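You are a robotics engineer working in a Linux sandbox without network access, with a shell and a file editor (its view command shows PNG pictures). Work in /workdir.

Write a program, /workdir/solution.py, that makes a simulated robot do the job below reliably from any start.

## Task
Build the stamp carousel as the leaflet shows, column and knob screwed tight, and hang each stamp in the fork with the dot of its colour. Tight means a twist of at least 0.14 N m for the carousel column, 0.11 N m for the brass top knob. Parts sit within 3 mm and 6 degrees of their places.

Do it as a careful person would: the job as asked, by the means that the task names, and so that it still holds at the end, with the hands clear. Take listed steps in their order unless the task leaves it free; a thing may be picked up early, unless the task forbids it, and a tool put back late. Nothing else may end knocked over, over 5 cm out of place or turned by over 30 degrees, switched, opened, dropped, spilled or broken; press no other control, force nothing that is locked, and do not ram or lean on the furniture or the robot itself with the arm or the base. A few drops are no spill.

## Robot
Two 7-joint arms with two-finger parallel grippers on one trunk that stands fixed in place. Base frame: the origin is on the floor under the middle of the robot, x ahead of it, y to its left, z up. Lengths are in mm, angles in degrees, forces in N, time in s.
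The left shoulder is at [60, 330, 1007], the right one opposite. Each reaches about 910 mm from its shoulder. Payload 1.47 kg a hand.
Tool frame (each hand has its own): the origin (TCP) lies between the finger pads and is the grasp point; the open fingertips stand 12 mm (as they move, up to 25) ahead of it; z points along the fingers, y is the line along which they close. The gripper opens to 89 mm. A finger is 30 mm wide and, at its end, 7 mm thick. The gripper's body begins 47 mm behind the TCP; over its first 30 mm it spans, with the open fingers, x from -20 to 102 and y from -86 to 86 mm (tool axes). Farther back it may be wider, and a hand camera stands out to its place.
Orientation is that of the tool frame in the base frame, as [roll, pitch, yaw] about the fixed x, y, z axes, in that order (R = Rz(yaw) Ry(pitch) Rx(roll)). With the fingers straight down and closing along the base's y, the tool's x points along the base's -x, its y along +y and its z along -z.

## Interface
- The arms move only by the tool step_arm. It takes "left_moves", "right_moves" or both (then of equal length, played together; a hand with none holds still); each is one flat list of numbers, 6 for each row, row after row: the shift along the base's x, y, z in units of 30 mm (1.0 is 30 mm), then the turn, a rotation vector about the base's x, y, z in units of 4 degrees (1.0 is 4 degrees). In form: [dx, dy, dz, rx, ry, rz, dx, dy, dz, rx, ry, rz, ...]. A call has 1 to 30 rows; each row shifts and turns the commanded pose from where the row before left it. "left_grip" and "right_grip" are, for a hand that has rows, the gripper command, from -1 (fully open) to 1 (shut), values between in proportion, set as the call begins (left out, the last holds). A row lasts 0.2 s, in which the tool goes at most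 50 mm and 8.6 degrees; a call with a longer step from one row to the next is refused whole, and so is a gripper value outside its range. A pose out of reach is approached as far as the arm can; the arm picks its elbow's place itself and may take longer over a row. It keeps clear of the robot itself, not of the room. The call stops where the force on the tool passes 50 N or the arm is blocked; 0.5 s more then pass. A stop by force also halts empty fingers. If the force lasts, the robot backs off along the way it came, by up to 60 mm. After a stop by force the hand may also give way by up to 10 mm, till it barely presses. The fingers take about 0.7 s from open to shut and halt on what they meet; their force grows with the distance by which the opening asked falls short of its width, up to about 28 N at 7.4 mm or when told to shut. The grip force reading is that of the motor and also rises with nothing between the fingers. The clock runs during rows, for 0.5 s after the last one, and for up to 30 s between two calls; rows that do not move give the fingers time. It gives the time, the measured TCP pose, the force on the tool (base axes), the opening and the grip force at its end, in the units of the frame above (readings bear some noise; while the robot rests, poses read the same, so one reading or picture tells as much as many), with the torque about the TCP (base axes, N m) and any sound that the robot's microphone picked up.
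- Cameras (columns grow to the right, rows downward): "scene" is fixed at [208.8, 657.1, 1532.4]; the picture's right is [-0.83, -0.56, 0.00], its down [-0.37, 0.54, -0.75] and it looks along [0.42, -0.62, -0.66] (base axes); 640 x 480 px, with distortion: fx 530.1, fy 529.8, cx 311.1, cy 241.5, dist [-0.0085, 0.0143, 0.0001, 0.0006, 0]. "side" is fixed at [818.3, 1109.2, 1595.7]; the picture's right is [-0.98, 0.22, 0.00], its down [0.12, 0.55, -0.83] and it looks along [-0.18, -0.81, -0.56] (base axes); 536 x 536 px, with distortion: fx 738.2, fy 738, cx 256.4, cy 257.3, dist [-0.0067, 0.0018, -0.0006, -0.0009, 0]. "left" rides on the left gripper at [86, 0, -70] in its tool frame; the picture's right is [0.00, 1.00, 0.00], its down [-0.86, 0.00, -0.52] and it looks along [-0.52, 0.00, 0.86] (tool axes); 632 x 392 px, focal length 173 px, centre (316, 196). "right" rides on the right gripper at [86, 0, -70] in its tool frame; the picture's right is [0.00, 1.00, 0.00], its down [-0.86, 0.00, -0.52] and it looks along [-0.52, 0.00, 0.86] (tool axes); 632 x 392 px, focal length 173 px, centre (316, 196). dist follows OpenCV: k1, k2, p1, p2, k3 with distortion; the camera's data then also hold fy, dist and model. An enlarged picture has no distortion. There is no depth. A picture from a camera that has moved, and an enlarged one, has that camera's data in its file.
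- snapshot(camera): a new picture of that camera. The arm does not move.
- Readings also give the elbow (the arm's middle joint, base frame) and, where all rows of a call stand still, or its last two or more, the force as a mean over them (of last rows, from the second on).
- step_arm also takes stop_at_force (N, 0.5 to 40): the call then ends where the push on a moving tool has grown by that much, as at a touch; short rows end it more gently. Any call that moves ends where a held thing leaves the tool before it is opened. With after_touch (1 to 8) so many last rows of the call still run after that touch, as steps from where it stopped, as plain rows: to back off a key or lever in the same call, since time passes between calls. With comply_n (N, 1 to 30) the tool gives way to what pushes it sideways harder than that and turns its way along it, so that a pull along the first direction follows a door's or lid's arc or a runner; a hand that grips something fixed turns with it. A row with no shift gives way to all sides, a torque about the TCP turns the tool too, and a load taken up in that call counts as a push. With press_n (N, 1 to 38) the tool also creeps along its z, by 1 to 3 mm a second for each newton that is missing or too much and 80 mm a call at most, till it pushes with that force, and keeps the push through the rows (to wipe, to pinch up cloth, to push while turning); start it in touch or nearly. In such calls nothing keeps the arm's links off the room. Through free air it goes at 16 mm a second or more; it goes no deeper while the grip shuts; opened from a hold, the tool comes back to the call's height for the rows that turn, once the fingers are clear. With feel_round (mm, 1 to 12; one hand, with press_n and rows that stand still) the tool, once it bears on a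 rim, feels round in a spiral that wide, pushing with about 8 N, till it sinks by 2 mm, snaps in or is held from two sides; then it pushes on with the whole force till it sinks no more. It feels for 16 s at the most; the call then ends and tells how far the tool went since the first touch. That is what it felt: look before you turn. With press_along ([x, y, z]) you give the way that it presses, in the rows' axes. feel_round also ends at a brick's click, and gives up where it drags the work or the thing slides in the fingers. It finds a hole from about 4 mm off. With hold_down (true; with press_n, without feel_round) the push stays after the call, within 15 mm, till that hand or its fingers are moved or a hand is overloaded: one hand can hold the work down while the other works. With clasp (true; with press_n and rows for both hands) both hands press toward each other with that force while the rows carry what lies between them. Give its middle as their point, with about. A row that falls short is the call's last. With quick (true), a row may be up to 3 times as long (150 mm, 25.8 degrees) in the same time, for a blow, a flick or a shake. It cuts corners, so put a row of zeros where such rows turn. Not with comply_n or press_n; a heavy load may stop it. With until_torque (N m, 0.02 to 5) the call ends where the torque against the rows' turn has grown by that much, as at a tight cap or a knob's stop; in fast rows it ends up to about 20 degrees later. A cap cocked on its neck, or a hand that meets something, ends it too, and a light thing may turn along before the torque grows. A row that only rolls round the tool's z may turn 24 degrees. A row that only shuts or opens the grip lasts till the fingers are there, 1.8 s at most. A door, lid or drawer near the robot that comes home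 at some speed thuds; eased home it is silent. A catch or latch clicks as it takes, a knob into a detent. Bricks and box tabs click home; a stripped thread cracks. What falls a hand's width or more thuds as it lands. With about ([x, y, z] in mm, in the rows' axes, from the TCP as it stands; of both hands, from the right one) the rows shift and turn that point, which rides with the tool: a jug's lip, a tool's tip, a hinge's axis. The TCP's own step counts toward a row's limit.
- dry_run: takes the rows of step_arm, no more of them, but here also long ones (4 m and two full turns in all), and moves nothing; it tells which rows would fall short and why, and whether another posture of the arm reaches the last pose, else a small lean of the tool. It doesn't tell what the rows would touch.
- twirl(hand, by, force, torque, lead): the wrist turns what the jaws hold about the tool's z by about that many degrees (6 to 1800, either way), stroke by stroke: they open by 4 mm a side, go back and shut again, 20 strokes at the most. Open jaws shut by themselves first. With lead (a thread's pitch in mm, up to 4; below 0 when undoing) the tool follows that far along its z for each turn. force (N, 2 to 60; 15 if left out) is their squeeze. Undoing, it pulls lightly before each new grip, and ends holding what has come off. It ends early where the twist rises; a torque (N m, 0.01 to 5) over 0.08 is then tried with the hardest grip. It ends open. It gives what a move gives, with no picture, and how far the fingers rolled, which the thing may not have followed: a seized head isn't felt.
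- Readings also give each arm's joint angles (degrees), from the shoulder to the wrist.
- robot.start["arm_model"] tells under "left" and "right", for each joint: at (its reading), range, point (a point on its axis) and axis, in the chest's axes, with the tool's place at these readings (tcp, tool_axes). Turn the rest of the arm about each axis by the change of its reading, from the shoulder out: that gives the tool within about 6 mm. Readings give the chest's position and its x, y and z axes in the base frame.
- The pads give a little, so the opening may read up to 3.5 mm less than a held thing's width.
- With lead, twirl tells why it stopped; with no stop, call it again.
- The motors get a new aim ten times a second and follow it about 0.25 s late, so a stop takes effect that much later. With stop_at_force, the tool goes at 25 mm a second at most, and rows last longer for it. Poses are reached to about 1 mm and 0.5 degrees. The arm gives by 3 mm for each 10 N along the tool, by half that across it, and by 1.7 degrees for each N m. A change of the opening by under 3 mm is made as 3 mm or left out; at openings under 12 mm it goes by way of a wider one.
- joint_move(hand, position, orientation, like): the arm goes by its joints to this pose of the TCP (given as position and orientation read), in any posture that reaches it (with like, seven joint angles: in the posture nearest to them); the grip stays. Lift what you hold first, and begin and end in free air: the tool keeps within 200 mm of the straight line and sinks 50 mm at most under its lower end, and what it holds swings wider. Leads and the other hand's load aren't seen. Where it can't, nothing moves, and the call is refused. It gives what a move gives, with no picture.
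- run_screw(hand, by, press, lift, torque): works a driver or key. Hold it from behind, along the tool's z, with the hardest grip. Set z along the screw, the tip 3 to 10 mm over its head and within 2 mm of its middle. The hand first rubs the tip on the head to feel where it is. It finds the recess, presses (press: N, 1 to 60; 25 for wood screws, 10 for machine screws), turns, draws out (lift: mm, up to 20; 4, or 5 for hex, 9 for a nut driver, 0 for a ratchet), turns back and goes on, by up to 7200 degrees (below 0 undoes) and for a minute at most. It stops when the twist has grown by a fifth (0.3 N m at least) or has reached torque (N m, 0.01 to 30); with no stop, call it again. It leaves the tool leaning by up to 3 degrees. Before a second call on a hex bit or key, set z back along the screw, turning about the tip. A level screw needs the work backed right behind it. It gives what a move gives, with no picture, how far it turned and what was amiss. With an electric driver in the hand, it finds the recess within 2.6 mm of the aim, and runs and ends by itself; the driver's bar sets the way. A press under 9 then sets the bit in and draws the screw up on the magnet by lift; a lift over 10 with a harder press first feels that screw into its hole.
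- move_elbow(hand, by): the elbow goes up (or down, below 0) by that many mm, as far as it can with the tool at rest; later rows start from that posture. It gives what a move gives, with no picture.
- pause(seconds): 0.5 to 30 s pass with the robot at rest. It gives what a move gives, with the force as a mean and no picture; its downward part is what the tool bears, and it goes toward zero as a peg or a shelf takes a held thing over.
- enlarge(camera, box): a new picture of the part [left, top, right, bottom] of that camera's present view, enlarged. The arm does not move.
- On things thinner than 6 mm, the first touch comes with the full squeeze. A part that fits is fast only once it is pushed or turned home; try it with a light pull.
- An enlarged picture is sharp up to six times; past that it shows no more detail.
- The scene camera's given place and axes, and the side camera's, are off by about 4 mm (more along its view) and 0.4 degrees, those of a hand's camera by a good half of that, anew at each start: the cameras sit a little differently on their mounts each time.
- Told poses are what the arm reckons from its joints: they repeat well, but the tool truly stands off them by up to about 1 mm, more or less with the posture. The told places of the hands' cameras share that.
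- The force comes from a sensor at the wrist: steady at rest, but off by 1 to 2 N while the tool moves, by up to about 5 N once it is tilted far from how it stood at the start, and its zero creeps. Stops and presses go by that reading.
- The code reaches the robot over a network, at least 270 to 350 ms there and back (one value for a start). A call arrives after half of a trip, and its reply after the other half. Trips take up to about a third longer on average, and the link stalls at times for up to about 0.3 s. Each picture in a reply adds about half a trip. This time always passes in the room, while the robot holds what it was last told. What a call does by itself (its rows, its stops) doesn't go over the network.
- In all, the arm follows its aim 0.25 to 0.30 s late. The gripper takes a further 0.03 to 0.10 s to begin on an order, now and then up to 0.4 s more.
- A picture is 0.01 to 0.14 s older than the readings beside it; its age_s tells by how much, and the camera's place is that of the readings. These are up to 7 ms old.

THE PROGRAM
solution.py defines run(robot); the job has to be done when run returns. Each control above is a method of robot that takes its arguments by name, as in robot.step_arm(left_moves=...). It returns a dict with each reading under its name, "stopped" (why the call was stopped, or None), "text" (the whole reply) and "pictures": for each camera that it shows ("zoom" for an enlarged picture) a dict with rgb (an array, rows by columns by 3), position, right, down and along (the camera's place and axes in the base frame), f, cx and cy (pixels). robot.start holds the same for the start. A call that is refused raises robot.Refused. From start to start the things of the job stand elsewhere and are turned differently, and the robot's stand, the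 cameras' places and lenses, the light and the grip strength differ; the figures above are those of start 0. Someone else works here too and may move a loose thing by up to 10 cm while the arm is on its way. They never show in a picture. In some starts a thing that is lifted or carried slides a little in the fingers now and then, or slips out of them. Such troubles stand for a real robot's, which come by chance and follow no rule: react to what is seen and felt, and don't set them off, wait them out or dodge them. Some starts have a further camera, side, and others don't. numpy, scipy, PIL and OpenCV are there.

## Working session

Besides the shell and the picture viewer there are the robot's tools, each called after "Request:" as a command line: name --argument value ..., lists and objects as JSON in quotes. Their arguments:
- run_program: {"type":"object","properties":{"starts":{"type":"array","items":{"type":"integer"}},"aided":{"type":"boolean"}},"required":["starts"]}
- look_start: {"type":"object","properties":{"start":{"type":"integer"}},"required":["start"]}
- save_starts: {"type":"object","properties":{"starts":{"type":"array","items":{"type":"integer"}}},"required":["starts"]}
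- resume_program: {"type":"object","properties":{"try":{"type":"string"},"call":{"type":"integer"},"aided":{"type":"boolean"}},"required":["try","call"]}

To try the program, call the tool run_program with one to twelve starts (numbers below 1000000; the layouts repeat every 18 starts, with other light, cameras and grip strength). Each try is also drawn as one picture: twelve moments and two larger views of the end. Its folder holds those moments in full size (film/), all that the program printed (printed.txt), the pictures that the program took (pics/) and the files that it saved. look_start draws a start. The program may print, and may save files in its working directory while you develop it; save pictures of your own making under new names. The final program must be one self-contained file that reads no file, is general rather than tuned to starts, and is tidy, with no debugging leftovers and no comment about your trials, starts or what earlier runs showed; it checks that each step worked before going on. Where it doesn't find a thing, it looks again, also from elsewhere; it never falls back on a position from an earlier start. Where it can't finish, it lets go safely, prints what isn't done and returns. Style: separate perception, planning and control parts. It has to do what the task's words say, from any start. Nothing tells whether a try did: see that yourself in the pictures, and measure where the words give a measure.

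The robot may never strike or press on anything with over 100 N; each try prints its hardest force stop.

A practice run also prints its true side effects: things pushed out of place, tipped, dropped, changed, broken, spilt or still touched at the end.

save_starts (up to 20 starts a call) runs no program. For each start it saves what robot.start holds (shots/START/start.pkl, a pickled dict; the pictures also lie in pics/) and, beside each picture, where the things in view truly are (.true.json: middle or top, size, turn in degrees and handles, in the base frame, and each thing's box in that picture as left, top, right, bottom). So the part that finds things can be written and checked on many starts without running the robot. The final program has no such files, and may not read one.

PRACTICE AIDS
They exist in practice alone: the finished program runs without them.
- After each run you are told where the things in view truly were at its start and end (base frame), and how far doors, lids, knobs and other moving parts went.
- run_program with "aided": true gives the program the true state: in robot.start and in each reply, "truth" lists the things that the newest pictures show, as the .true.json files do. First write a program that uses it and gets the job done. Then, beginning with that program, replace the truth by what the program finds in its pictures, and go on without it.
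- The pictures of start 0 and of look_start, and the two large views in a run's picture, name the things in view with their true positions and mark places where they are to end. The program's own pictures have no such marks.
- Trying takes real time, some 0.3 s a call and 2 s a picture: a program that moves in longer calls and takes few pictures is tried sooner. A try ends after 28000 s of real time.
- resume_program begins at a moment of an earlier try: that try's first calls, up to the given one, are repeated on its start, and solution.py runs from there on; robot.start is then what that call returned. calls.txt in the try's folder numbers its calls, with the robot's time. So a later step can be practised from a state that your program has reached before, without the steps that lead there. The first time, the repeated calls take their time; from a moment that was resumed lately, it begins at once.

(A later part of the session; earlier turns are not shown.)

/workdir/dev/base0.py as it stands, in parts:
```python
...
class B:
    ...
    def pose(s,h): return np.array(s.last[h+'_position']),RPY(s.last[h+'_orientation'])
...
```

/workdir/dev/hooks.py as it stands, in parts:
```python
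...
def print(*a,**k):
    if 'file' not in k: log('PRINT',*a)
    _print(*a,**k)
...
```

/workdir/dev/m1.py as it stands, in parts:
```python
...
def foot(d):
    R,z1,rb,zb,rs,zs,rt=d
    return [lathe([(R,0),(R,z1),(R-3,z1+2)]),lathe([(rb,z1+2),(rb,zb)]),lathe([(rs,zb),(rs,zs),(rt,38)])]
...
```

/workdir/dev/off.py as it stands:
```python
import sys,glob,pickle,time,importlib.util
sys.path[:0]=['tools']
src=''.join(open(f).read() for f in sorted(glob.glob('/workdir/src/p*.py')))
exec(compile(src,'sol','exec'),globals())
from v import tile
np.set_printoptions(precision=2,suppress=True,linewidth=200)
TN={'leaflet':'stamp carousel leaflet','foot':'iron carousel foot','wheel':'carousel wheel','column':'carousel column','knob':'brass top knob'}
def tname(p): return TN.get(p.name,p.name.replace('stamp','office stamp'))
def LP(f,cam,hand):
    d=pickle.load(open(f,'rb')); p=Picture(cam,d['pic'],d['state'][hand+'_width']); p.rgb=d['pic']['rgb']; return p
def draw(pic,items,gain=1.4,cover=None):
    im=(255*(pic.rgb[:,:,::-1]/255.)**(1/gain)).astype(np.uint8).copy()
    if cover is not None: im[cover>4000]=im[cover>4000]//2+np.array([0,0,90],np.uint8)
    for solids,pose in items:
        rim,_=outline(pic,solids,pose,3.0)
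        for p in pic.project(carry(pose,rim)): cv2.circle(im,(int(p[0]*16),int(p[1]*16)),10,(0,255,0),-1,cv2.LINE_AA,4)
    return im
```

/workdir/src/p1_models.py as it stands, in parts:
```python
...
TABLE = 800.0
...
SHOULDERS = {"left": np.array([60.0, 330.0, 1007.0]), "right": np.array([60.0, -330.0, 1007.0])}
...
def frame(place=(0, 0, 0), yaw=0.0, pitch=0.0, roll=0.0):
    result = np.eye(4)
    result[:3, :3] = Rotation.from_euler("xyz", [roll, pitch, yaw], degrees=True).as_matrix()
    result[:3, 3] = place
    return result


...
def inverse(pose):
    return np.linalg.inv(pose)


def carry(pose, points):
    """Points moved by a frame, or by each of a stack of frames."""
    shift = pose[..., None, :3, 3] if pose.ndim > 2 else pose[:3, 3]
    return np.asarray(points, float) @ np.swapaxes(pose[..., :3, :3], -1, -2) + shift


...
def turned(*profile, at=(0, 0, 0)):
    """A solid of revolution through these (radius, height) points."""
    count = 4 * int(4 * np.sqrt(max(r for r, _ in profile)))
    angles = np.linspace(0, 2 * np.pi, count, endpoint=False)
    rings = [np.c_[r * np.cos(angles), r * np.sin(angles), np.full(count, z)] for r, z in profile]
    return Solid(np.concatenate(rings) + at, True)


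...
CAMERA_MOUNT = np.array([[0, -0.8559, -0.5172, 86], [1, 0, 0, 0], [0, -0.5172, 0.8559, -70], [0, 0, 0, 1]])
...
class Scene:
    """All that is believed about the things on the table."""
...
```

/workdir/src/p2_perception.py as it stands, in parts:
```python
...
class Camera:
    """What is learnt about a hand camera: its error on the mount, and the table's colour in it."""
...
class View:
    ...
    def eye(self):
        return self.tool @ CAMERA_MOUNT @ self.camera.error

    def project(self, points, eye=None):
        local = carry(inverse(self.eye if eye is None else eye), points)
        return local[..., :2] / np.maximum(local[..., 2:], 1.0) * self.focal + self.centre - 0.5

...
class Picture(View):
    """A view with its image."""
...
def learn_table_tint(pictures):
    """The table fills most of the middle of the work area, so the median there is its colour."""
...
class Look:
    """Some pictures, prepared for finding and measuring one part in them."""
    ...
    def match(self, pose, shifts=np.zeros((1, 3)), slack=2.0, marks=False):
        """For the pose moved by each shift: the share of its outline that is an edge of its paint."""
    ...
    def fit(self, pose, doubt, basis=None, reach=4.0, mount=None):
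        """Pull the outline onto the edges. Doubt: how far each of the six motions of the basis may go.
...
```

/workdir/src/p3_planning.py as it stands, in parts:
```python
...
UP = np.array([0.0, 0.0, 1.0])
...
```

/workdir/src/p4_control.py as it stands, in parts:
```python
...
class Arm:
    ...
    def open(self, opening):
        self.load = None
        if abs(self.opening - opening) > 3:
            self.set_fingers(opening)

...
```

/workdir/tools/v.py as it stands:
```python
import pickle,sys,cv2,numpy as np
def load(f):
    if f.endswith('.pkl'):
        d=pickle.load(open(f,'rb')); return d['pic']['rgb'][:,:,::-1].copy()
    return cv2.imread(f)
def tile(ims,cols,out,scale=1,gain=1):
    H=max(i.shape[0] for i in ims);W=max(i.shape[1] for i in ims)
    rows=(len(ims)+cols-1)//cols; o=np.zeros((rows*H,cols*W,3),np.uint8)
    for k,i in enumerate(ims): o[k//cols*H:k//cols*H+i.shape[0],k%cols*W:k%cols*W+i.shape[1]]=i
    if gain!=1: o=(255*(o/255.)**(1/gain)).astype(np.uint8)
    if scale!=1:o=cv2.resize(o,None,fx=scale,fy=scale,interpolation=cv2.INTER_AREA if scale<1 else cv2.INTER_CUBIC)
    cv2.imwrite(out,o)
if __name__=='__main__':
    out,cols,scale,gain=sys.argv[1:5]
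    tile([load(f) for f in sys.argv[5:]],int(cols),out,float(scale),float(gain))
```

Request:
run_program --starts '[36,37,38,39,40,41,43,44,46,47,50,53]' --aided true

```text
start 36: the program ran to its end; ended at 180 s after 69 calls; force stops 0; side effects: none; picture: runs/012_start36/film.png
truly, at the start (base frame, mm): iron carousel foot middle [675.0, 92.0, 819.0], turned 159.0 degrees; carousel wheel middle [571.0, 346.0, 811.0], turned -111.0 degrees; red office stamp middle [589.0, -125.0, 837.0], turned -68.0 degrees; yellow office stamp middle [521.0, 45.0, 837.0], turned 61.0 degrees; green office stamp middle [586.0, -257.0, 837.0], turned 92.0 degrees; blue office stamp middle [708.0, -124.0, 837.0], turned -100.0 degrees; purple office stamp middle [733.0, -284.0, 837.0], turned 148.0 degrees; black office stamp middle [790.0, -194.0, 837.0], turned -102.0 degrees; carousel column middle [729.0, 321.0, 869.0], turned 5.0 degrees; brass top knob middle [761.0, 393.0, 813.0], turned 35.0 degrees
truly, at the end (base frame, mm): iron carousel foot middle [675.0, 92.0, 819.0], turned 159.0 degrees; carousel wheel middle [571.0, 346.0, 811.0], turned -111.0 degrees; red office stamp middle [589.0, -125.0, 837.0], turned -68.0 degrees; yellow office stamp middle [521.0, 45.0, 837.0], turned 61.0 degrees; green office stamp middle [586.0, -257.0, 837.0], turned 92.0 degrees; blue office stamp middle [708.0, -124.0, 837.0], turned -100.0 degrees; purple office stamp middle [733.0, -284.0, 837.0], turned 148.0 degrees; black office stamp middle [790.0, -194.0, 837.0], turned -102.0 degrees; carousel column middle [729.0, 321.0, 869.0], turned 5.0 degrees; brass top knob middle [761.0, 393.0, 813.0], turned 35.0 degrees
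truly, parts that move: top tissue drawer slides from 0 (shut) to 336 (open) mm: 0 at the start, 0 to 0 on the way, 0 at the end; third tissue drawer slides from 0 (shut) to 336 (open) mm: 0 at the start, 0 to 0 on the way, 0 at the end; top card drawer slides from 0 (shut) to 336 (open) mm: 0 at the start, 0 to 0 on the way, 0 at the end; third card drawer slides from 0 (shut) to 336 (open) mm: 0 at the start, 0 to 0 on the way, 0 at the end

start 37: the program ran to its end; ended at 189 s after 74 calls; force stops 0; side effects: none; picture: runs/012_start37/film.png
truly, at the start (base frame, mm): iron carousel foot middle [564.0, 144.0, 819.0], turned 4.0 degrees; carousel wheel middle [544.0, 399.0, 811.0], turned 3.0 degrees; red office stamp middle [717.0, -266.0, 837.0], turned -61.0 degrees; yellow office stamp middle [586.0, -14.0, 837.0], turned -32.0 degrees; green office stamp middle [654.0, -170.0, 837.0], turned 91.0 degrees; blue office stamp middle [509.0, -265.0, 837.0], turned -53.0 degrees; purple office stamp middle [565.0, -79.0, 837.0], turned -97.0 degrees; black office stamp middle [475.0, -63.0, 837.0], turned -99.0 degrees; carousel column middle [700.0, 287.0, 869.0], turned -37.0 degrees; brass top knob middle [465.0, 159.0, 813.0], turned -12.0 degrees
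truly, at the end (base frame, mm): iron carousel foot middle [564.0, 144.0, 819.0], turned 4.0 degrees; carousel wheel middle [544.0, 399.0, 811.0], turned 3.0 degrees; red office stamp middle [717.0, -266.0, 837.0], turned -61.0 degrees; yellow office stamp middle [586.0, -14.0, 837.0], turned -32.0 degrees; green office stamp middle [654.0, -170.0, 837.0], turned 91.0 degrees; blue office stamp middle [509.0, -265.0, 837.0], turned -53.0 degrees; purple office stamp middle [565.0, -79.0, 837.0], turned -97.0 degrees; black office stamp middle [475.0, -63.0, 837.0], turned -99.0 degrees; carousel column middle [700.0, 287.0, 869.0], turned -37.0 degrees; brass top knob middle [465.0, 159.0, 813.0], turned -12.0 degrees
truly, parts that move: top tissue drawer slides from 0 (shut) to 336 (open) mm: 0 at the start, 0 to 0 on the way, 0 at the end; top card drawer slides from 0 (shut) to 336 (open) mm: 0 at the start, 0 to 0 on the way, 0 at the end; third card drawer slides from 0 (shut) to 336 (open) mm: 0 at the start, 0 to 0 on the way, 0 at the end; third tissue drawer slides from 0 (shut) to 336 (open) mm: 0 at the start, 0 to 0 on the way, 0 at the end

start 38: the program ran to its end; ended at 209 s after 87 calls; force stops 0; side effects: none; picture: runs/012_start38/film.png
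truly, at the start (base frame, mm): iron carousel foot middle [675.0, -134.0, 819.0], turned 20.0 degrees; carousel wheel middle [645.0, 46.0, 811.0], turned -97.0 degrees; red office stamp middle [700.0, -414.0, 837.0], turned 88.0 degrees; yellow office stamp middle [656.0, -276.0, 837.0], turned 103.0 degrees; green office stamp middle [728.0, -305.0, 837.0], turned 15.0 degrees; blue office stamp middle [556.0, -230.0, 837.0], turned 102.0 degrees; purple office stamp middle [609.0, -394.0, 837.0], turned -97.0 degrees; black office stamp middle [762.0, -408.0, 837.0], turned 86.0 degrees; carousel column middle [765.0, 55.0, 869.0], turned -32.0 degrees; brass top knob middle [695.0, 166.0, 813.0], turned -161.0 degrees
truly, at the end (base frame, mm): iron carousel foot middle [675.0, -134.0, 819.0], turned 20.0 degrees; carousel wheel middle [645.0, 46.0, 811.0], turned -97.0 degrees; red office stamp middle [700.0, -414.0, 837.0], turned 88.0 degrees; yellow office stamp middle [656.0, -276.0, 837.0], turned 103.0 degrees; green office stamp middle [728.0, -305.0, 837.0], turned 15.0 degrees; blue office stamp middle [556.0, -230.0, 837.0], turned 102.0 degrees; purple office stamp middle [609.0, -394.0, 837.0], turned -97.0 degrees; black office stamp middle [762.0, -408.0, 837.0], turned 86.0 degrees; carousel column middle [765.0, 55.0, 869.0], turned -32.0 degrees; brass top knob middle [695.0, 166.0, 813.0], turned -161.0 degrees
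truly, parts that move: top tissue drawer slides from 0 (shut) to 336 (open) mm: 0 at the start, 0 to 0 on the way, 0 at the end; top card drawer slides from 0 (shut) to 336 (open) mm: 0 at the start, 0 to 0 on the way, 0 at the end; third card drawer slides from 0 (shut) to 336 (open) mm: 0 at the start, 0 to 0 on the way, 0 at the end; third tissue drawer slides from 0 (shut) to 336 (open) mm: 0 at the start, 0 to 0 on the way, 0 at the end

start 39: the program ran to its end; ended at 208 s after 84 calls; force stops 0; side effects: none; picture: runs/012_start39/film.png
truly, at the start (base frame, mm): iron carousel foot middle [635.0, 9.0, 819.0], turned -103.0 degrees; carousel wheel middle [521.0, 196.0, 811.0], turned -94.0 degrees; red office stamp middle [501.0, -100.0, 837.0], turned 30.0 degrees; yellow office stamp middle [552.0, -230.0, 837.0], turned -14.0 degrees; green office stamp middle [647.0, -271.0, 837.0], turned -20.0 degrees; blue office stamp middle [740.0, -239.0, 837.0], turned 115.0 degrees; purple office stamp middle [469.0, 45.0, 837.0], turned 125.0 degrees; black office stamp middle [639.0, -119.0, 837.0], turned -118.0 degrees; carousel column middle [675.0, 300.0, 869.0], turned 31.0 degrees; brass top knob middle [579.0, 311.0, 813.0], turned -70.0 degrees
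truly, at the end (base frame, mm): iron carousel foot middle [635.0, 9.0, 819.0], turned -103.0 degrees; carousel wheel middle [521.0, 196.0, 811.0], turned -94.0 degrees; red office stamp middle [501.0, -100.0, 837.0], turned 30.0 degrees; yellow office stamp middle [552.0, -230.0, 837.0], turned -14.0 degrees; green office stamp middle [647.0, -271.0, 837.0], turned -20.0 degrees; blue office stamp middle [740.0, -239.0, 837.0], turned 115.0 degrees; purple office stamp middle [469.0, 45.0, 837.0], turned 125.0 degrees; black office stamp middle [639.0, -119.0, 837.0], turned -118.0 degrees; carousel column middle [675.0, 300.0, 869.0], turned 31.0 degrees; brass top knob middle [579.0, 311.0, 813.0], turned -70.0 degrees
truly, parts that move: top tissue drawer slides from 0 (shut) to 336 (open) mm: 0 at the start, 0 to 0 on the way, 0 at the end; third tissue drawer slides from 0 (shut) to 336 (open) mm: 0 at the start, 0 to 0 on the way, 0 at the end; top card drawer slides from 0 (shut) to 336 (open) mm: 0 at the start, 0 to 0 on the way, 0 at the end; third card drawer slides from 0 (shut) to 336 (open) mm: 0 at the start, 0 to 0 on the way, 0 at the end

start 40: the program ran to its end; ended at 195 s after 75 calls; force stops 0; side effects: none; picture: runs/012_start40/film.png
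truly, at the start (base frame, mm): iron carousel foot middle [518.0, 159.0, 819.0], turned 121.0 degrees; carousel wheel middle [470.0, 353.0, 811.0], turned -1.0 degrees; red office stamp middle [568.0, -129.0, 837.0], turned 140.0 degrees; yellow office stamp middle [626.0, -33.0, 837.0], turned -90.0 degrees; green office stamp middle [436.0, -83.0, 837.0], turned -120.0 degrees; blue office stamp middle [725.0, -192.0, 837.0], turned -54.0 degrees; purple office stamp middle [421.0, -213.0, 837.0], turned 175.0 degrees; black office stamp middle [393.0, 113.0, 837.0], turned 106.0 degrees; carousel column middle [729.0, 373.0, 869.0], turned -27.0 degrees; brass top knob middle [624.0, 286.0, 813.0], turned -22.0 degrees; top tissue drawer middle [548.0, 25.0, 666.0], slid to 0.0 (shut 0.0, open 336.0); stamp carousel leaflet middle [774.0, 120.0, 933.0], turned -90.0 degrees
truly, at the end (base frame, mm): iron carousel foot middle [518.0, 159.0, 819.0], turned 121.0 degrees; carousel wheel middle [470.0, 353.0, 811.0], turned -1.0 degrees; red office stamp middle [568.0, -129.0, 837.0], turned 140.0 degrees; yellow office stamp middle [626.0, -33.0, 837.0], turned -90.0 degrees; green office stamp middle [436.0, -83.0, 837.0], turned -120.0 degrees; blue office stamp middle [725.0, -192.0, 837.0], turned -54.0 degrees; purple office stamp middle [421.0, -213.0, 837.0], turned 175.0 degrees; black office stamp middle [393.0, 113.0, 837.0], turned 106.0 degrees; carousel column middle [729.0, 373.0, 869.0], turned -27.0 degrees; brass top knob middle [624.0, 286.0, 813.0], turned -22.0 degrees
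truly, parts that move: top tissue drawer slides from 0 (shut) to 336 (open) mm: 0 at the start, 0 to 0 on the way, 0 at the end; top card drawer slides from 0 (shut) to 336 (open) mm: 0 at the start, 0 to 0 on the way, 0 at the end; third tissue drawer slides from 0 (shut) to 336 (open) mm: 0 at the start, 0 to 0 on the way, 0 at the end; third card drawer slides from 0 (shut) to 336 (open) mm: 0 at the start, 0 to 0 on the way, 0 at the end

start 41: the program ran to its end; ended at 214 s after 85 calls; force stops 0; side effects: none; picture: runs/012_start41/film.png
truly, at the start (base frame, mm): iron carousel foot middle [621.0, -10.0, 819.0], turned -95.0 degrees; carousel wheel middle [578.0, 172.0, 811.0], turned 89.0 degrees; red office stamp middle [561.0, -188.0, 837.0], turned 28.0 degrees; yellow office stamp middle [652.0, -177.0, 837.0], turned -145.0 degrees; green office stamp middle [632.0, -342.0, 837.0], turned -3.0 degrees; blue office stamp middle [468.0, 69.0, 837.0], turned 102.0 degrees; purple office stamp middle [523.0, -245.0, 837.0], turned 137.0 degrees; black office stamp middle [539.0, -313.0, 837.0], turned 58.0 degrees; carousel column middle [683.0, 173.0, 869.0], turned -14.0 degrees; brass top knob middle [801.0, 284.0, 813.0], turned 83.0 degrees
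truly, at the end (base frame, mm): iron carousel foot middle [621.0, -10.0, 819.0], turned -95.0 degrees; carousel wheel middle [578.0, 172.0, 811.0], turned 89.0 degrees; red office stamp middle [561.0, -188.0, 837.0], turned 28.0 degrees; yellow office stamp middle [652.0, -177.0, 837.0], turned -145.0 degrees; green office stamp middle [632.0, -342.0, 837.0], turned -3.0 degrees; blue office stamp middle [468.0, 69.0, 837.0], turned 102.0 degrees; purple office stamp middle [523.0, -245.0, 837.0], turned 137.0 degrees; black office stamp middle [539.0, -313.0, 837.0], turned 58.0 degrees; carousel column middle [683.0, 173.0, 869.0], turned -14.0 degrees; brass top knob middle [801.0, 284.0, 813.0], turned 83.0 degrees
truly, parts that move: top tissue drawer slides from 0 (shut) to 336 (open) mm: 0 at the start, 0 to 0 on the way, 0 at the end; third tissue drawer slides from 0 (shut) to 336 (open) mm: 0 at the start, 0 to 0 on the way, 0 at the end; top card drawer slides from 0 (shut) to 336 (open) mm: 0 at the start, 0 to 0 on the way, 0 at the end; third card drawer slides from 0 (shut) to 336 (open) mm: 0 at the start, 0 to 0 on the way, 0 at the end

start 43: the program ran to its end; ended at 202 s after 75 calls; force stops 0; side effects: none; picture: runs/012_start43/film.png
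truly, at the start (base frame, mm): iron carousel foot middle [504.0, 158.0, 819.0], turned 178.0 degrees; carousel wheel middle [482.0, 366.0, 811.0], turned 135.0 degrees; red office stamp middle [609.0, -173.0, 837.0], turned -96.0 degrees; yellow office stamp middle [431.0, -73.0, 837.0], turned -159.0 degrees; green office stamp middle [496.0, -193.0, 837.0], turned -129.0 degrees; blue office stamp middle [503.0, 25.0, 837.0], turned 75.0 degrees; purple office stamp middle [549.0, -119.0, 837.0], turned 152.0 degrees; black office stamp middle [679.0, -76.0, 837.0], turned -155.0 degrees; carousel column middle [639.0, 351.0, 869.0], turned -4.0 degrees; brass top knob middle [627.0, -1.0, 813.0], turned 131.0 degrees; stamp carousel leaflet middle [770.0, 186.0, 933.0], turned -89.0 degrees
truly, at the end (base frame, mm): iron carousel foot middle [504.0, 158.0, 819.0], turned 178.0 degrees; carousel wheel middle [482.0, 366.0, 811.0], turned 135.0 degrees; red office stamp middle [609.0, -173.0, 837.0], turned -96.0 degrees; yellow office stamp middle [431.0, -73.0, 837.0], turned -159.0 degrees; green office stamp middle [496.0, -193.0, 837.0], turned -129.0 degrees; blue office stamp middle [503.0, 25.0, 837.0], turned 75.0 degrees; purple office stamp middle [549.0, -119.0, 837.0], turned 152.0 degrees; black office stamp middle [679.0, -76.0, 837.0], turned -155.0 degrees; carousel column middle [639.0, 351.0, 869.0], turned -4.0 degrees; brass top knob middle [627.0, -1.0, 813.0], turned 131.0 degrees
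truly, parts that move: top tissue drawer slides from 0 (shut) to 336 (open) mm: 0 at the start, 0 to 0 on the way, 0 at the end; top card drawer slides from 0 (shut) to 336 (open) mm: 0 at the start, 0 to 0 on the way, 0 at the end; third tissue drawer slides from 0 (shut) to 336 (open) mm: 0 at the start, 0 to 0 on the way, 0 at the end; third card drawer slides from 0 (shut) to 336 (open) mm: 0 at the start, 0 to 0 on the way, 0 at the end

start 44: the program ran to its end; ended at 192 s after 73 calls; force stops 0; side effects: none; picture: runs/012_start44/film.png
truly, at the start (base frame, mm): iron carousel foot middle [524.0, 93.0, 819.0], turned -77.0 degrees; carousel wheel middle [569.0, 287.0, 811.0], turned 85.0 degrees; red office stamp middle [486.0, -77.0, 837.0], turned 170.0 degrees; yellow office stamp middle [702.0, -259.0, 837.0], turned -145.0 degrees; green office stamp middle [577.0, -253.0, 837.0], turned 170.0 degrees; blue office stamp middle [543.0, -33.0, 837.0], turned 73.0 degrees; purple office stamp middle [673.0, -90.0, 837.0], turned -166.0 degrees; black office stamp middle [564.0, -180.0, 837.0], turned -38.0 degrees; carousel column middle [693.0, 168.0, 869.0], turned 24.0 degrees; brass top knob middle [714.0, 275.0, 813.0], turned -41.0 degrees; top tissue drawer middle [598.0, -75.0, 666.0], slid to 0.0 (shut 0.0, open 336.0); stamp carousel leaflet middle [824.0, 20.0, 933.0], turned -90.0 degrees
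truly, at the end (base frame, mm): iron carousel foot middle [524.0, 93.0, 819.0], turned -77.0 degrees; carousel wheel middle [569.0, 287.0, 811.0], turned 85.0 degrees; red office stamp middle [486.0, -77.0, 837.0], turned 170.0 degrees; yellow office stamp middle [702.0, -259.0, 837.0], turned -145.0 degrees; green office stamp middle [577.0, -253.0, 837.0], turned 170.0 degrees; blue office stamp middle [543.0, -33.0, 837.0], turned 73.0 degrees; purple office stamp middle [673.0, -90.0, 837.0], turned -166.0 degrees; black office stamp middle [564.0, -180.0, 837.0], turned -38.0 degrees; carousel column middle [693.0, 168.0, 869.0], turned 24.0 degrees; brass top knob middle [714.0, 275.0, 813.0], turned -41.0 degrees
truly, parts that move: top tissue drawer slides from 0 (shut) to 336 (open) mm: 0 at the start, 0 to 0 on the way, 0 at the end; top card drawer slides from 0 (shut) to 336 (open) mm: 0 at the start, 0 to 0 on the way, 0 at the end; third card drawer slides from 0 (shut) to 336 (open) mm: 0 at the start, 0 to 0 on the way, 0 at the end; third tissue drawer slides from 0 (shut) to 336 (open) mm: 0 at the start, 0 to 0 on the way, 0 at the end

start 46: the program ran to its end; ended at 220 s after 88 calls; force stops 0; side effects: none; picture: runs/012_start46/film.png
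truly, at the start (base frame, mm): iron carousel foot middle [525.0, -22.0, 819.0], turned -9.0 degrees; carousel wheel middle [561.0, 170.0, 811.0], turned -84.0 degrees; red office stamp middle [496.0, -234.0, 837.0], turned -22.0 degrees; yellow office stamp middle [749.0, -276.0, 837.0], turned -66.0 degrees; green office stamp middle [578.0, -224.0, 837.0], turned 81.0 degrees; blue office stamp middle [626.0, -161.0, 837.0], turned 117.0 degrees; purple office stamp middle [544.0, -160.0, 837.0], turned 2.0 degrees; black office stamp middle [485.0, -347.0, 837.0], turned -173.0 degrees; carousel column middle [683.0, 208.0, 869.0], turned -4.0 degrees; brass top knob middle [431.0, 150.0, 813.0], turned 175.0 degrees
truly, at the end (base frame, mm): iron carousel foot middle [525.0, -22.0, 819.0], turned -9.0 degrees; carousel wheel middle [561.0, 170.0, 811.0], turned -84.0 degrees; red office stamp middle [496.0, -234.0, 837.0], turned -22.0 degrees; yellow office stamp middle [749.0, -276.0, 837.0], turned -66.0 degrees; green office stamp middle [578.0, -224.0, 837.0], turned 81.0 degrees; blue office stamp middle [626.0, -161.0, 837.0], turned 117.0 degrees; purple office stamp middle [544.0, -160.0, 837.0], turned 2.0 degrees; black office stamp middle [485.0, -347.0, 837.0], turned -173.0 degrees; carousel column middle [683.0, 208.0, 869.0], turned -4.0 degrees; brass top knob middle [431.0, 150.0, 813.0], turned 175.0 degrees
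truly, parts that move: top tissue drawer slides from 0 (shut) to 336 (open) mm: 0 at the start, 0 to 0 on the way, 0 at the end; third tissue drawer slides from 0 (shut) to 336 (open) mm: 0 at the start, 0 to 0 on the way, 0 at the end; top card drawer slides from 0 (shut) to 336 (open) mm: 0 at the start, 0 to 0 on the way, 0 at the end; third card drawer slides from 0 (shut) to 336 (open) mm: 0 at the start, 0 to 0 on the way, 0 at the end

start 47: the program ran to its end; ended at 202 s after 79 calls; force stops 0; side effects: none; picture: runs/012_start47/film.png
truly, at the start (base frame, mm): iron carousel foot middle [587.0, 6.0, 819.0], turned -1.0 degrees; carousel wheel middle [548.0, 190.0, 811.0], turned 8.0 degrees; red office stamp middle [603.0, -205.0, 837.0], turned -86.0 degrees; yellow office stamp middle [595.0, -365.0, 837.0], turned 53.0 degrees; green office stamp middle [527.0, -220.0, 837.0], turned 71.0 degrees; blue office stamp middle [480.0, -86.0, 837.0], turned -90.0 degrees; purple office stamp middle [604.0, -97.0, 837.0], turned 47.0 degrees; black office stamp middle [654.0, -347.0, 837.0], turned -3.0 degrees; carousel column middle [805.0, 199.0, 869.0], turned 3.0 degrees; brass top knob middle [680.0, 105.0, 813.0], turned -24.0 degrees
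truly, at the end (base frame, mm): iron carousel foot middle [587.0, 6.0, 819.0], turned -1.0 degrees; carousel wheel middle [548.0, 190.0, 811.0], turned 8.0 degrees; red office stamp middle [603.0, -205.0, 837.0], turned -86.0 degrees; yellow office stamp middle [595.0, -365.0, 837.0], turned 53.0 degrees; green office stamp middle [527.0, -220.0, 837.0], turned 71.0 degrees; blue office stamp middle [480.0, -86.0, 837.0], turned -90.0 degrees; purple office stamp middle [604.0, -97.0, 837.0], turned 47.0 degrees; black office stamp middle [654.0, -347.0, 837.0], turned -3.0 degrees; carousel column middle [805.0, 199.0, 869.0], turned 3.0 degrees; brass top knob middle [680.0, 105.0, 813.0], turned -24.0 degrees
truly, parts that move: top tissue drawer slides from 0 (shut) to 336 (open) mm: 0 at the start, 0 to 0 on the way, 0 at the end; top card drawer slides from 0 (shut) to 336 (open) mm: 0 at the start, 0 to 0 on the way, 0 at the end; third tissue drawer slides from 0 (shut) to 336 (open) mm: 0 at the start, 0 to 0 on the way, 0 at the end; third card drawer slides from 0 (shut) to 336 (open) mm: 0 at the start, 0 to 0 on the way, 0 at the end

start 50: the program ran to its end; ended at 208 s after 86 calls; force stops 0; side effects: none; picture: runs/012_start50/film.png
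truly, at the start (base frame, mm): iron carousel foot middle [623.0, -37.0, 819.0], turned 50.0 degrees; carousel wheel middle [576.0, 217.0, 811.0], turned -20.0 degrees; red office stamp middle [579.0, -173.0, 837.0], turned -168.0 degrees; yellow office stamp middle [580.0, -275.0, 837.0], turned -42.0 degrees; green office stamp middle [656.0, -320.0, 837.0], turned 68.0 degrees; blue office stamp middle [519.0, -164.0, 837.0], turned -39.0 degrees; purple office stamp middle [704.0, -167.0, 837.0], turned 64.0 degrees; black office stamp middle [684.0, -245.0, 837.0], turned 80.0 degrees; carousel column middle [736.0, 179.0, 869.0], turned -29.0 degrees; brass top knob middle [812.0, 247.0, 813.0], turned -9.0 degrees
truly, at the end (base frame, mm): iron carousel foot middle [623.0, -37.0, 819.0], turned 50.0 degrees; carousel wheel middle [576.0, 217.0, 811.0], turned -20.0 degrees; red office stamp middle [579.0, -173.0, 837.0], turned -168.0 degrees; yellow office stamp middle [580.0, -275.0, 837.0], turned -42.0 degrees; green office stamp middle [656.0, -320.0, 837.0], turned 68.0 degrees; blue office stamp middle [519.0, -164.0, 837.0], turned -39.0 degrees; purple office stamp middle [704.0, -167.0, 837.0], turned 64.0 degrees; black office stamp middle [684.0, -245.0, 837.0], turned 80.0 degrees; carousel column middle [736.0, 179.0, 869.0], turned -29.0 degrees; brass top knob middle [812.0, 247.0, 813.0], turned -9.0 degrees
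truly, parts that move: top tissue drawer slides from 0 (shut) to 336 (open) mm: 0 at the start, 0 to 0 on the way, 0 at the end; top card drawer slides from 0 (shut) to 336 (open) mm: 0 at the start, 0 to 0 on the way, 0 at the end; third tissue drawer slides from 0 (shut) to 336 (open) mm: 0 at the start, 0 to 0 on the way, 0 at the end; third card drawer slides from 0 (shut) to 336 (open) mm: 0 at the start, 0 to 0 on the way, 0 at the end

start 53: the program ran to its end; ended at 187 s after 74 calls; force stops 0; side effects: none; picture: runs/012_start53/film.png
truly, at the start (base frame, mm): iron carousel foot middle [660.0, 102.0, 819.0], turned -95.0 degrees; carousel wheel middle [595.0, 364.0, 811.0], turned -50.0 degrees; red office stamp middle [523.0, -99.0, 837.0], turned -32.0 degrees; yellow office stamp middle [635.0, -80.0, 837.0], turned -180.0 degrees; green office stamp middle [633.0, -167.0, 837.0], turned 99.0 degrees; blue office stamp middle [543.0, 39.0, 837.0], turned 62.0 degrees; purple office stamp middle [670.0, -254.0, 837.0], turned 163.0 degrees; black office stamp middle [560.0, -49.0, 837.0], turned -5.0 degrees; carousel column middle [742.0, 352.0, 869.0], turned -19.0 degrees; brass top knob middle [690.0, -28.0, 813.0], turned -148.0 degrees
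truly, at the end (base frame, mm): iron carousel foot middle [660.0, 102.0, 819.0], turned -95.0 degrees; carousel wheel middle [595.0, 364.0, 811.0], turned -50.0 degrees; red office stamp middle [523.0, -99.0, 837.0], turned -32.0 degrees; yellow office stamp middle [635.0, -80.0, 837.0], turned -180.0 degrees; green office stamp middle [633.0, -167.0, 837.0], turned 99.0 degrees; blue office stamp middle [543.0, 39.0, 837.0], turned 62.0 degrees; purple office stamp middle [670.0, -254.0, 837.0], turned 163.0 degrees; black office stamp middle [560.0, -49.0, 837.0], turned -5.0 degrees; carousel column middle [742.0, 352.0, 869.0], turned -19.0 degrees; brass top knob middle [690.0, -28.0, 813.0], turned -148.0 degrees
truly, parts that move: top tissue drawer slides from 0 (shut) to 336 (open) mm: 0 at the start, 0 to 0 on the way, 0 at the end; third tissue drawer slides from 0 (shut) to 336 (open) mm: 0 at the start, 0 to 0 on the way, 0 at the end; top card drawer slides from 0 (shut) to 336 (open) mm: 0 at the start, 0 to 0 on the way, 0 at the end; third card drawer slides from 0 (shut) to 336 (open) mm: 0 at the start, 0 to 0 on the way, 0 at the end
```

```bash
cd /workdir && cat >> dev/off.py <<'E'
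def loadD(d):
    R=pickle.load(open(d+'/D.pkl','rb')); cams={h:Camera() for h in SHOULDERS}; out=[]
    for e in R['D']:
        data=dict(e['data']); data['rgb']=cv2.imdecode(data['rgb'],1); p=Picture(cams[e['hand']],data,e['opening']); p.rgb=data['rgb']; p.tag=e['tag']; p.hand=e['hand']; p.truth=e['truth']; out.append(p)
    for h in cams: learn_table_tint([p for p in out if p.hand==h and p.tag=='survey'])
    S=Scene(); S.leaflet.pose=R['leaflet']; T=out[-1].truth
    for p in S.parts[1:]: t=T[tname(p)]; p.pose=frame([*t['centre'][:2],800],t['yaw']+(30 if p is S.wheel else 0))
    S.is_surveyed=True
    return S,cams,out
def camstr(c): return '%s %s'%(c.error[:3,3],Rotation.from_matrix(c.error[:3,:3]).as_rotvec(degrees=True))
E
cat > dev/t5.py <<'E'
exec(open('dev/off.py').read())
ref={}
for d in sorted(glob.glob('runs/012_*')):
    S,cams,P=loadD(d)
    for h in cams:
        W=[p for p in P if p.hand==h and p.tag=='wheel']
        if len(W)<5: continue
        look=Look(S,S.wheel,W); pose=S.wheel.pose
        for reach in (8.0,2.0): pose=look.fit(pose,(8,8,0,0,0,3),reach=reach,mount=(3,3,4,.3,.3,.3))
        res=[ (Look(S,S.wheel,[p]).fit(pose,(3,3,3,0,0,3),reach=2.)[:3,3]-pose[:3,3]) for p in W]
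        ref[d,h]=cams[h].error.copy()
        F=[p for p in P if p.hand==h and p.tag=='foot']
        f=Look(S,S.foot,F).fit(S.foot.pose,(3,3,5,0,0,0),reach=3.)
        print(d[-2:],h[0],camstr(cams[h]),'wheel',(pose-S.wheel.pose)[:2,3],'res',np.sqrt(np.mean(np.square(res),0)),'zm %.2f'%np.mean(res,0)[2],'foot',(f-S.foot.pose)[:3,3])
pickle.dump(ref,open('dev/ref.pkl','wb'))
E
python3 dev/t5.py
```

```text
36 l [ 3.69 -0.39 -1.17] [-0.03  0.06 -0.01] wheel [-0.74 -0.26] res [0.02 0.06 0.25] zm -0.06 foot [-0.7   0.68 -0.77]
37 l [ 2.02  0.3  -0.47] [0.12 0.1  0.1 ] wheel [ 0.16 -0.08] res [0.17 0.3  0.66] zm 0.65 foot [-0.18 -0.71 -0.74]
38 l [-0.36 -0.57 -1.72] [ 0.34  0.39 -0.36] wheel [-0.4   0.75] res [0.07 0.15 0.27] zm 0.06 foot [ 0.65 -0.04 -1.01]
38 r [0.17 0.84 1.56] [ 0.43 -0.04 -0.43] wheel [-0.11  0.19] res [0.1  0.22 0.52] zm -0.12 foot [ 0.7  -0.87 -1.39]
39 l [ 0.39  0.84 -1.46] [-0.07  0.12  0.22] wheel [-0.41  0.23] res [0.18 0.24 0.53] zm 0.48 foot [-0.32  0.32 -0.38]
39 r [ 1.18 -0.26 -0.91] [-0.38  0.06  0.33] wheel [-0.97  0.21] res [0.13 0.08 0.46] zm 0.34 foot [-0.91  0.   -0.28]
40 l [0.23 2.75 0.78] [ 0.47  0.23 -0.13] wheel [-0.47  0.13] res [0.08 0.11 0.31] zm 0.29 foot [-0.05  0.21 -0.77]
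41 l [ 2.12  1.96 -0.58] [ 0.18 -0.04 -0.01] wheel [-0.54  0.86] res [0.23 0.25 0.51] zm 0.13 foot [ 0.62  0.75 -0.78]
41 r [-0.58 -1.62  1.92] [-0.29  0.08  0.19] wheel [-0.79  0.37] res [0.19 0.12 0.59] zm 0.44 foot [-0.16 -0.48 -0.22]
43 l [-3.13  2.77  0.95] [0.04 0.   0.01] wheel [-0.7  -0.34] res [0.08 0.04 0.17] zm 0.05 foot [-0.04 -0.36 -0.68]
44 l [ 0.34  1.59 -1.23] [ 0.02  0.16 -0.03] wheel [0.24 0.09] res [0.14 0.13 0.28] zm 0.24 foot [ 0.42 -0.12 -0.62]
46 l [-0.85  2.05 -1.74] [ 0.01  0.1  -0.35] wheel [-0.49 -0.19] res [0.04 0.06 0.15] zm -0.09 foot [-0.89  0.49 -0.99]
46 r [-0.77 -0.53 -1.31] [-0.43 -0.01 -0.  ] wheel [-0.5  -0.25] res [0.08 0.15 0.55] zm 0.27 foot [-1.16  0.12 -0.23]
47 l [-0.61  1.71  5.2 ] [ 0.03 -0.01 -0.24] wheel [0.41 0.33] res [0.33 0.32 0.72] zm 0.07 foot [ 0.31  0.71 -1.77]
47 r [-1.1   1.57 -1.85] [ 0.02 -0.06 -0.03] wheel [ 0.42 -0.06] res [0.1  0.09 0.29] zm 0.24 foot [ 0.39  0.01 -0.58]
50 l [ 0.35 -2.61  2.29] [-0.11 -0.14  0.04] wheel [ 0.09 -0.32] res [0.21 0.18 0.66] zm 0.63 foot [-0.59 -0.11 -0.25]
50 r [ 1.17 -0.75  4.33] [ 0.05 -0.1   0.08] wheel [-0.14 -0.27] res [0.13 0.21 0.43] zm 0.04 foot [-0.62  0.24 -0.84]
53 l [1.66 0.25 3.52] [0.13 0.07 0.2 ] wheel [-0.69  0.19] res [0.22 0.18 0.32] zm 0.19 foot [ 0.06  0.94 -1.09]
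```

```bash
cd /workdir && cat > dev/t6.py <<'E'
exec(open('dev/off.py').read())
ref=pickle.load(open('dev/ref.pkl','rb'))
def met(E,R):
    # error (tool axes) of a point seen at the grasp and 60 ahead, located with known z
    out=[]
    for p in((0,0,20),(0,0,90),(86,0,150)):
        c=carry(inverse(CAMERA_MOUNT@R),p); e=CAMERA_MOUNT@E; ray=e[:3,:3]@c; q=e[:3,3]+ray*(p[2]-e[2,3])/ray[2]; out+=list((q-p)[:2])
    return np.r_[out,((CAMERA_MOUNT@E)[2,3]-(CAMERA_MOUNT@R)[2,3])]
stud=turned((4,24),(4,37.2),(3.2,38))
V={'now':dict(n=5,z=1),'z0':dict(n=5,z=0),'z0 7':dict(n=7,z=0),'r63.8':dict(n=7,z=0,r=63.8),'r63.8 5':dict(n=5,z=0,r=63.8),'r63.8 near':dict(n=7,z=0,r=63.8,sel=[0,2,4,5,6])}
res={k:[] for k in V}
for d in sorted(glob.glob('runs/012_*')):
    S,cams,P=loadD(d)
    for h in cams:
        if (d,h) not in ref: continue
        F=[p for p in P if p.hand==h and p.tag=='foot']
        for k,v in V.items():
            cams[h].error=np.eye(4); r=v.get('r',64); S.foot.marks=[turned((r,0),(r,9),(r-2,11),(13,19))]
            look=Look(S,S.foot,[F[i] for i in v.get('sel',range(v['n'])) if i<len(F)]); pose=frame((2,-2,0))@S.foot.pose
            for reach in (10.0,2.0):
                pose=look.fit(pose,(8,8,v['z'],0,0,0),reach=reach,mount=(3,3,4,.3,.3,.3)); pose=frame(pose[:3,3]*(1,1,0)+TABLE*UP)
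            res[k].append(met(cams[h].error,ref[d,h]))
        print(d[-2:],h[0],res['now'][-1],res['r63.8'][-1],np.array([Look(S,S.foot,[p]).match(pose,slack=1.0,marks=True)[0] for p in F]))
for k,v in res.items(): print(k,'mean',np.mean(v,0),'sd',np.std(v,0))
E
python3 dev/t6.py
```

```text
36 l [-1.16 -0.74 -0.3  -0.41  0.87 -0.31 -2.24] [-0.21 -0.14  0.01 -0.01  0.31 -0.07 -0.57] [0.42 0.28 0.53 0.41 0.61 0.52 0.47]
37 l [-1.9  -0.57 -1.09 -0.41 -0.15 -0.37 -1.66] [-0.08 -0.05 -0.02 -0.08  0.1  -0.01 -0.24] [0.36 0.66 0.54 0.3  0.57 0.51 0.51]
38 l [-0.51  0.05 -0.13  0.03  0.42  0.48 -1.06] [-0.32 -0.02 -0.18 -0.09  0.06  0.16 -0.49] [0.24 0.57 0.31 0.54 0.39 0.4  0.36]
38 r [-0.34 -1.06 -0.17 -0.64  0.13 -0.28 -0.64] [-0.43 -0.57 -0.19 -0.31  0.21 -0.05 -0.82] [0.61 0.5  0.54 0.45 0.56 0.61 0.53]
39 l [ 0.17  0.26  0.44  0.1   1.11  0.28 -1.49] [-0.06  0.03 -0.02 -0.03  0.06 -0.27 -0.2 ] [0.34 0.19 0.45 0.43 0.55 0.51 0.51]
39 r [ 0.03 -0.23  0.41 -0.23  1.01 -0.34 -1.19] [ 0.21  0.37  0.28  0.23  0.34 -0.12 -0.08] [0.46 0.22 0.5  0.48 0.5  0.59 0.5 ]
40 l [-1.17 -0.3  -0.58 -0.19  0.28 -0.09 -1.7 ] [ 0.54 -0.27  0.34 -0.18  0.23 -0.05  0.08] [0.31 0.45 0.51 0.3  0.55 0.54 0.48]
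41 l [-0.44 -0.11  0.14  0.08  1.15  0.38 -2.12] [ 0.38 -0.2   0.43  0.02  0.68  0.15 -0.63] [0.31 0.36 0.35 0.4  0.43 0.45 0.43]
41 r [-0.9   0.66 -0.12  0.42  0.84  0.21 -1.75] [0.24 0.66 0.22 0.47 0.13 0.15 0.23] [0.68 0.2  0.43 0.48 0.53 0.64 0.48]
43 l [-1.55 -0.79 -0.73 -0.55  0.32 -0.5  -1.9 ] [-0.11 -0.52  0.03 -0.33  0.21 -0.27 -0.34] [0.37 0.47 0.45 0.3  0.45 0.48 0.43]
44 l [-1.96 -0.58 -1.06 -0.43  0.07 -0.3  -2.06] [-0.03 -0.3   0.07 -0.27  0.29 -0.03 -0.52] [0.48 0.59 0.59 0.34 0.6  0.5  0.52]
46 l [-1.28 -0.57 -0.78 -0.4  -0.19 -0.23 -1.07] [-0.34 -0.17 -0.18 -0.16  0.09  0.06 -0.57] [0.39 0.47 0.57 0.56 0.53 0.55 0.57]
46 r [-3.1   0.21 -1.64  0.35 -0.14 -0.15 -2.48] [-0.39  0.39 -0.12  0.43  0.06  0.16 -0.18] [0.72 0.26 0.49 0.5  0.63 0.72 0.52]
47 l [-2.45  0.32 -1.36  0.3   0.17  0.65 -2.97] [-0.21  0.05 -0.19  0.11  0.05  0.29 -0.67] [0.37 0.27 0.51 0.44 0.54 0.48 0.53]
47 r [-2.39  0.3  -1.26  0.26  0.04  0.03 -2.31] [-0.39  0.48 -0.13  0.4   0.14  0.11 -0.46] [0.54 0.39 0.43 0.48 0.45 0.62 0.5 ]
50 l [-0.09 -0.49  0.16 -0.37  0.5  -0.46 -0.66] [ 0.04 -0.38  0.09 -0.26  0.16 -0.45 -0.12] [0.39 0.52 0.4  0.28 0.39 0.35 0.44]
50 r [ 0.73 -0.83  0.78 -0.46  1.07  0.   -0.75] [ 0.54 -0.47  0.43 -0.21  0.4   0.06 -0.06] [0.76 0.4  0.47 0.45 0.72 0.6  0.52]
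53 l [-0.39 -0.35  0.01 -0.13  0.65 -0.21 -1.31] [-0.2  -0.2  -0.05 -0.04  0.21 -0.19 -0.54] [0.51 0.56 0.54 0.41 0.57 0.49 0.48]
now mean [-1.04 -0.27 -0.4  -0.15  0.45 -0.07 -1.63] sd [1.   0.47 0.67 0.33 0.45 0.33 0.65]
z0 mean [-0.02 -0.25  0.19 -0.14  0.57  0.04 -0.83] sd [1.28 0.49 0.88 0.33 0.57 0.39 0.61]
z0 7 mean [-0.4  -0.12 -0.1  -0.03  0.35 -0.02 -0.88] sd [0.33 0.34 0.23 0.24 0.16 0.18 0.31]
r63.8 mean [-0.05 -0.07  0.05 -0.02  0.21 -0.02 -0.34] sd [0.3  0.34 0.21 0.25 0.15 0.18 0.28]
r63.8 5 mean [ 0.45 -0.02  0.38  0.    0.41  0.14 -0.16] sd [0.97 0.5  0.66 0.34 0.42 0.34 0.47]
r63.8 near mean [-0.46 -0.05 -0.17 -0.07  0.19  0.14 -0.63] sd [0.33 0.28 0.19 0.19 0.16 0.22 0.28]
```

```bash
cd /workdir && cat > dev/t7.py <<'E'
exec(open('dev/off.py').read())
cal={}
for d in sorted(glob.glob('runs/012_*')):
    S,cams,P=loadD(d); r=63.65; S.foot.marks=[turned((r,0),(r,9),(r-2,11),(13,19))]
    for h in cams:
        F=[p for p in P if p.hand==h and p.tag=='foot']; look=Look(S,S.foot,F); pose=S.foot.pose
        for reach in (10.0,2.0): pose=look.fit(pose,(8,8,0,0,0,0),reach=reach,mount=(3,3,4,.3,.3,.3))
        cal[d,h]=cams[h].error
        res=[(Look(S,S.foot,[p]).fit(pose,(3,3,0,0,0,0),reach=2.)[:2,3]-pose[:2,3]) for p in F]
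        print(d[-2:],h[0],len(F),(pose-S.foot.pose)[:2,3],np.linalg.norm(res,axis=1))
pickle.dump(cal,open('dev/cal12.pkl','wb'))
E
python3 dev/t7.py; cat >> dev/off.py <<'E'
def loadC(d):
    S,cams,P=loadD(d); cal=pickle.load(open('dev/cal12.pkl','rb'))
    for h in cams: cams[h].error=cal[d,h]
    return S,cams,P
E
cat > dev/t8.py <<'E'
exec(open('dev/off.py').read())
ims=[]
for d in sorted(glob.glob('runs/012_*')):
    S,cams,P=loadC(d)
    for p in [p for p in P if p.tag=='hover column'][:2]:
        im=p.rgb[:,:,::-1].copy(); c=p.project(carry(S.column.pose,(0,0,70))); x=int(np.clip(c[0]-110,0,412)); ims.append(im[:,x:x+220])
tile(ims,8,'/tmp/a.png',0.85,1.3)
E
python3 dev/t8.py
```

```text
36 l 7 [-0.87  0.66] [0.38 0.17 0.27 0.17 0.18 0.08 0.06]
36 r 7 [-1.83  1.69] [0.04 0.12 0.37 0.26 0.12 0.11 0.24]
37 l 7 [-0.19 -0.67] [0.15 0.07 0.13 0.21 0.06 0.03 0.08]
37 r 7 [ 0.54 -0.09] [0.37 0.1  0.46 0.32 0.18 0.23 0.17]
38 l 7 [ 0.34 -0.07] [0.45 0.09 0.2  0.25 0.08 0.05 0.2 ]
38 r 7 [ 0.46 -0.75] [0.17 0.11 0.09 0.15 0.14 0.2  0.05]
39 l 7 [-0.32  0.52] [0.7  0.16 0.28 0.33 0.31 0.33 0.04]
39 r 7 [-0.8   0.34] [0.07 0.18 0.49 0.29 0.1  0.15 0.16]
40 l 7 [0.04 0.15] [0.4  0.15 0.11 0.08 0.18 0.14 0.  ]
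40 r 7 [-0.1   0.05] [0.31 0.19 0.3  0.33 0.12 0.06 0.04]
41 l 7 [0.09 0.36] [0.36 0.13 0.15 0.21 0.1  0.6  0.05]
41 r 7 [-0.14 -0.34] [0.64 0.21 0.7  0.32 0.15 0.08 0.07]
43 l 7 [ 0.2  -0.38] [0.32 0.23 0.1  0.2  0.04 0.27 0.04]
43 r 7 [-0.82 -0.6 ] [0.24 0.14 0.09 0.38 0.09 0.01 0.1 ]
44 l 7 [0.42 0.06] [0.25 0.13 0.04 0.49 0.08 0.68 0.16]
44 r 7 [ 0.89 -0.21] [0.29 0.12 0.1  0.45 0.07 0.11 0.11]
46 l 7 [-0.97  0.6 ] [0.33 0.15 0.19 0.13 0.16 0.15 0.14]
46 r 7 [-0.86  0.16] [0.32 0.21 0.26 0.73 0.12 0.05 0.14]
47 l 7 [0.1  0.68] [0.48 0.11 0.68 0.2  0.19 0.26 0.08]
47 r 7 [0.25 0.11] [0.71 0.16 0.08 0.07 0.06 0.18 0.14]
50 l 7 [-0.52 -0.06] [0.35 0.1  0.14 0.53 0.1  0.11 0.08]
50 r 7 [-0.65  0.24] [0.29 0.15 0.19 0.1  0.03 0.04 0.11]
53 l 7 [0.06 0.95] [0.26 0.12 0.03 0.11 0.02 0.06 0.03]
53 r 7 [1.71 0.54] [0.39 0.08 0.25 0.31 0.08 0.21 0.29]
```

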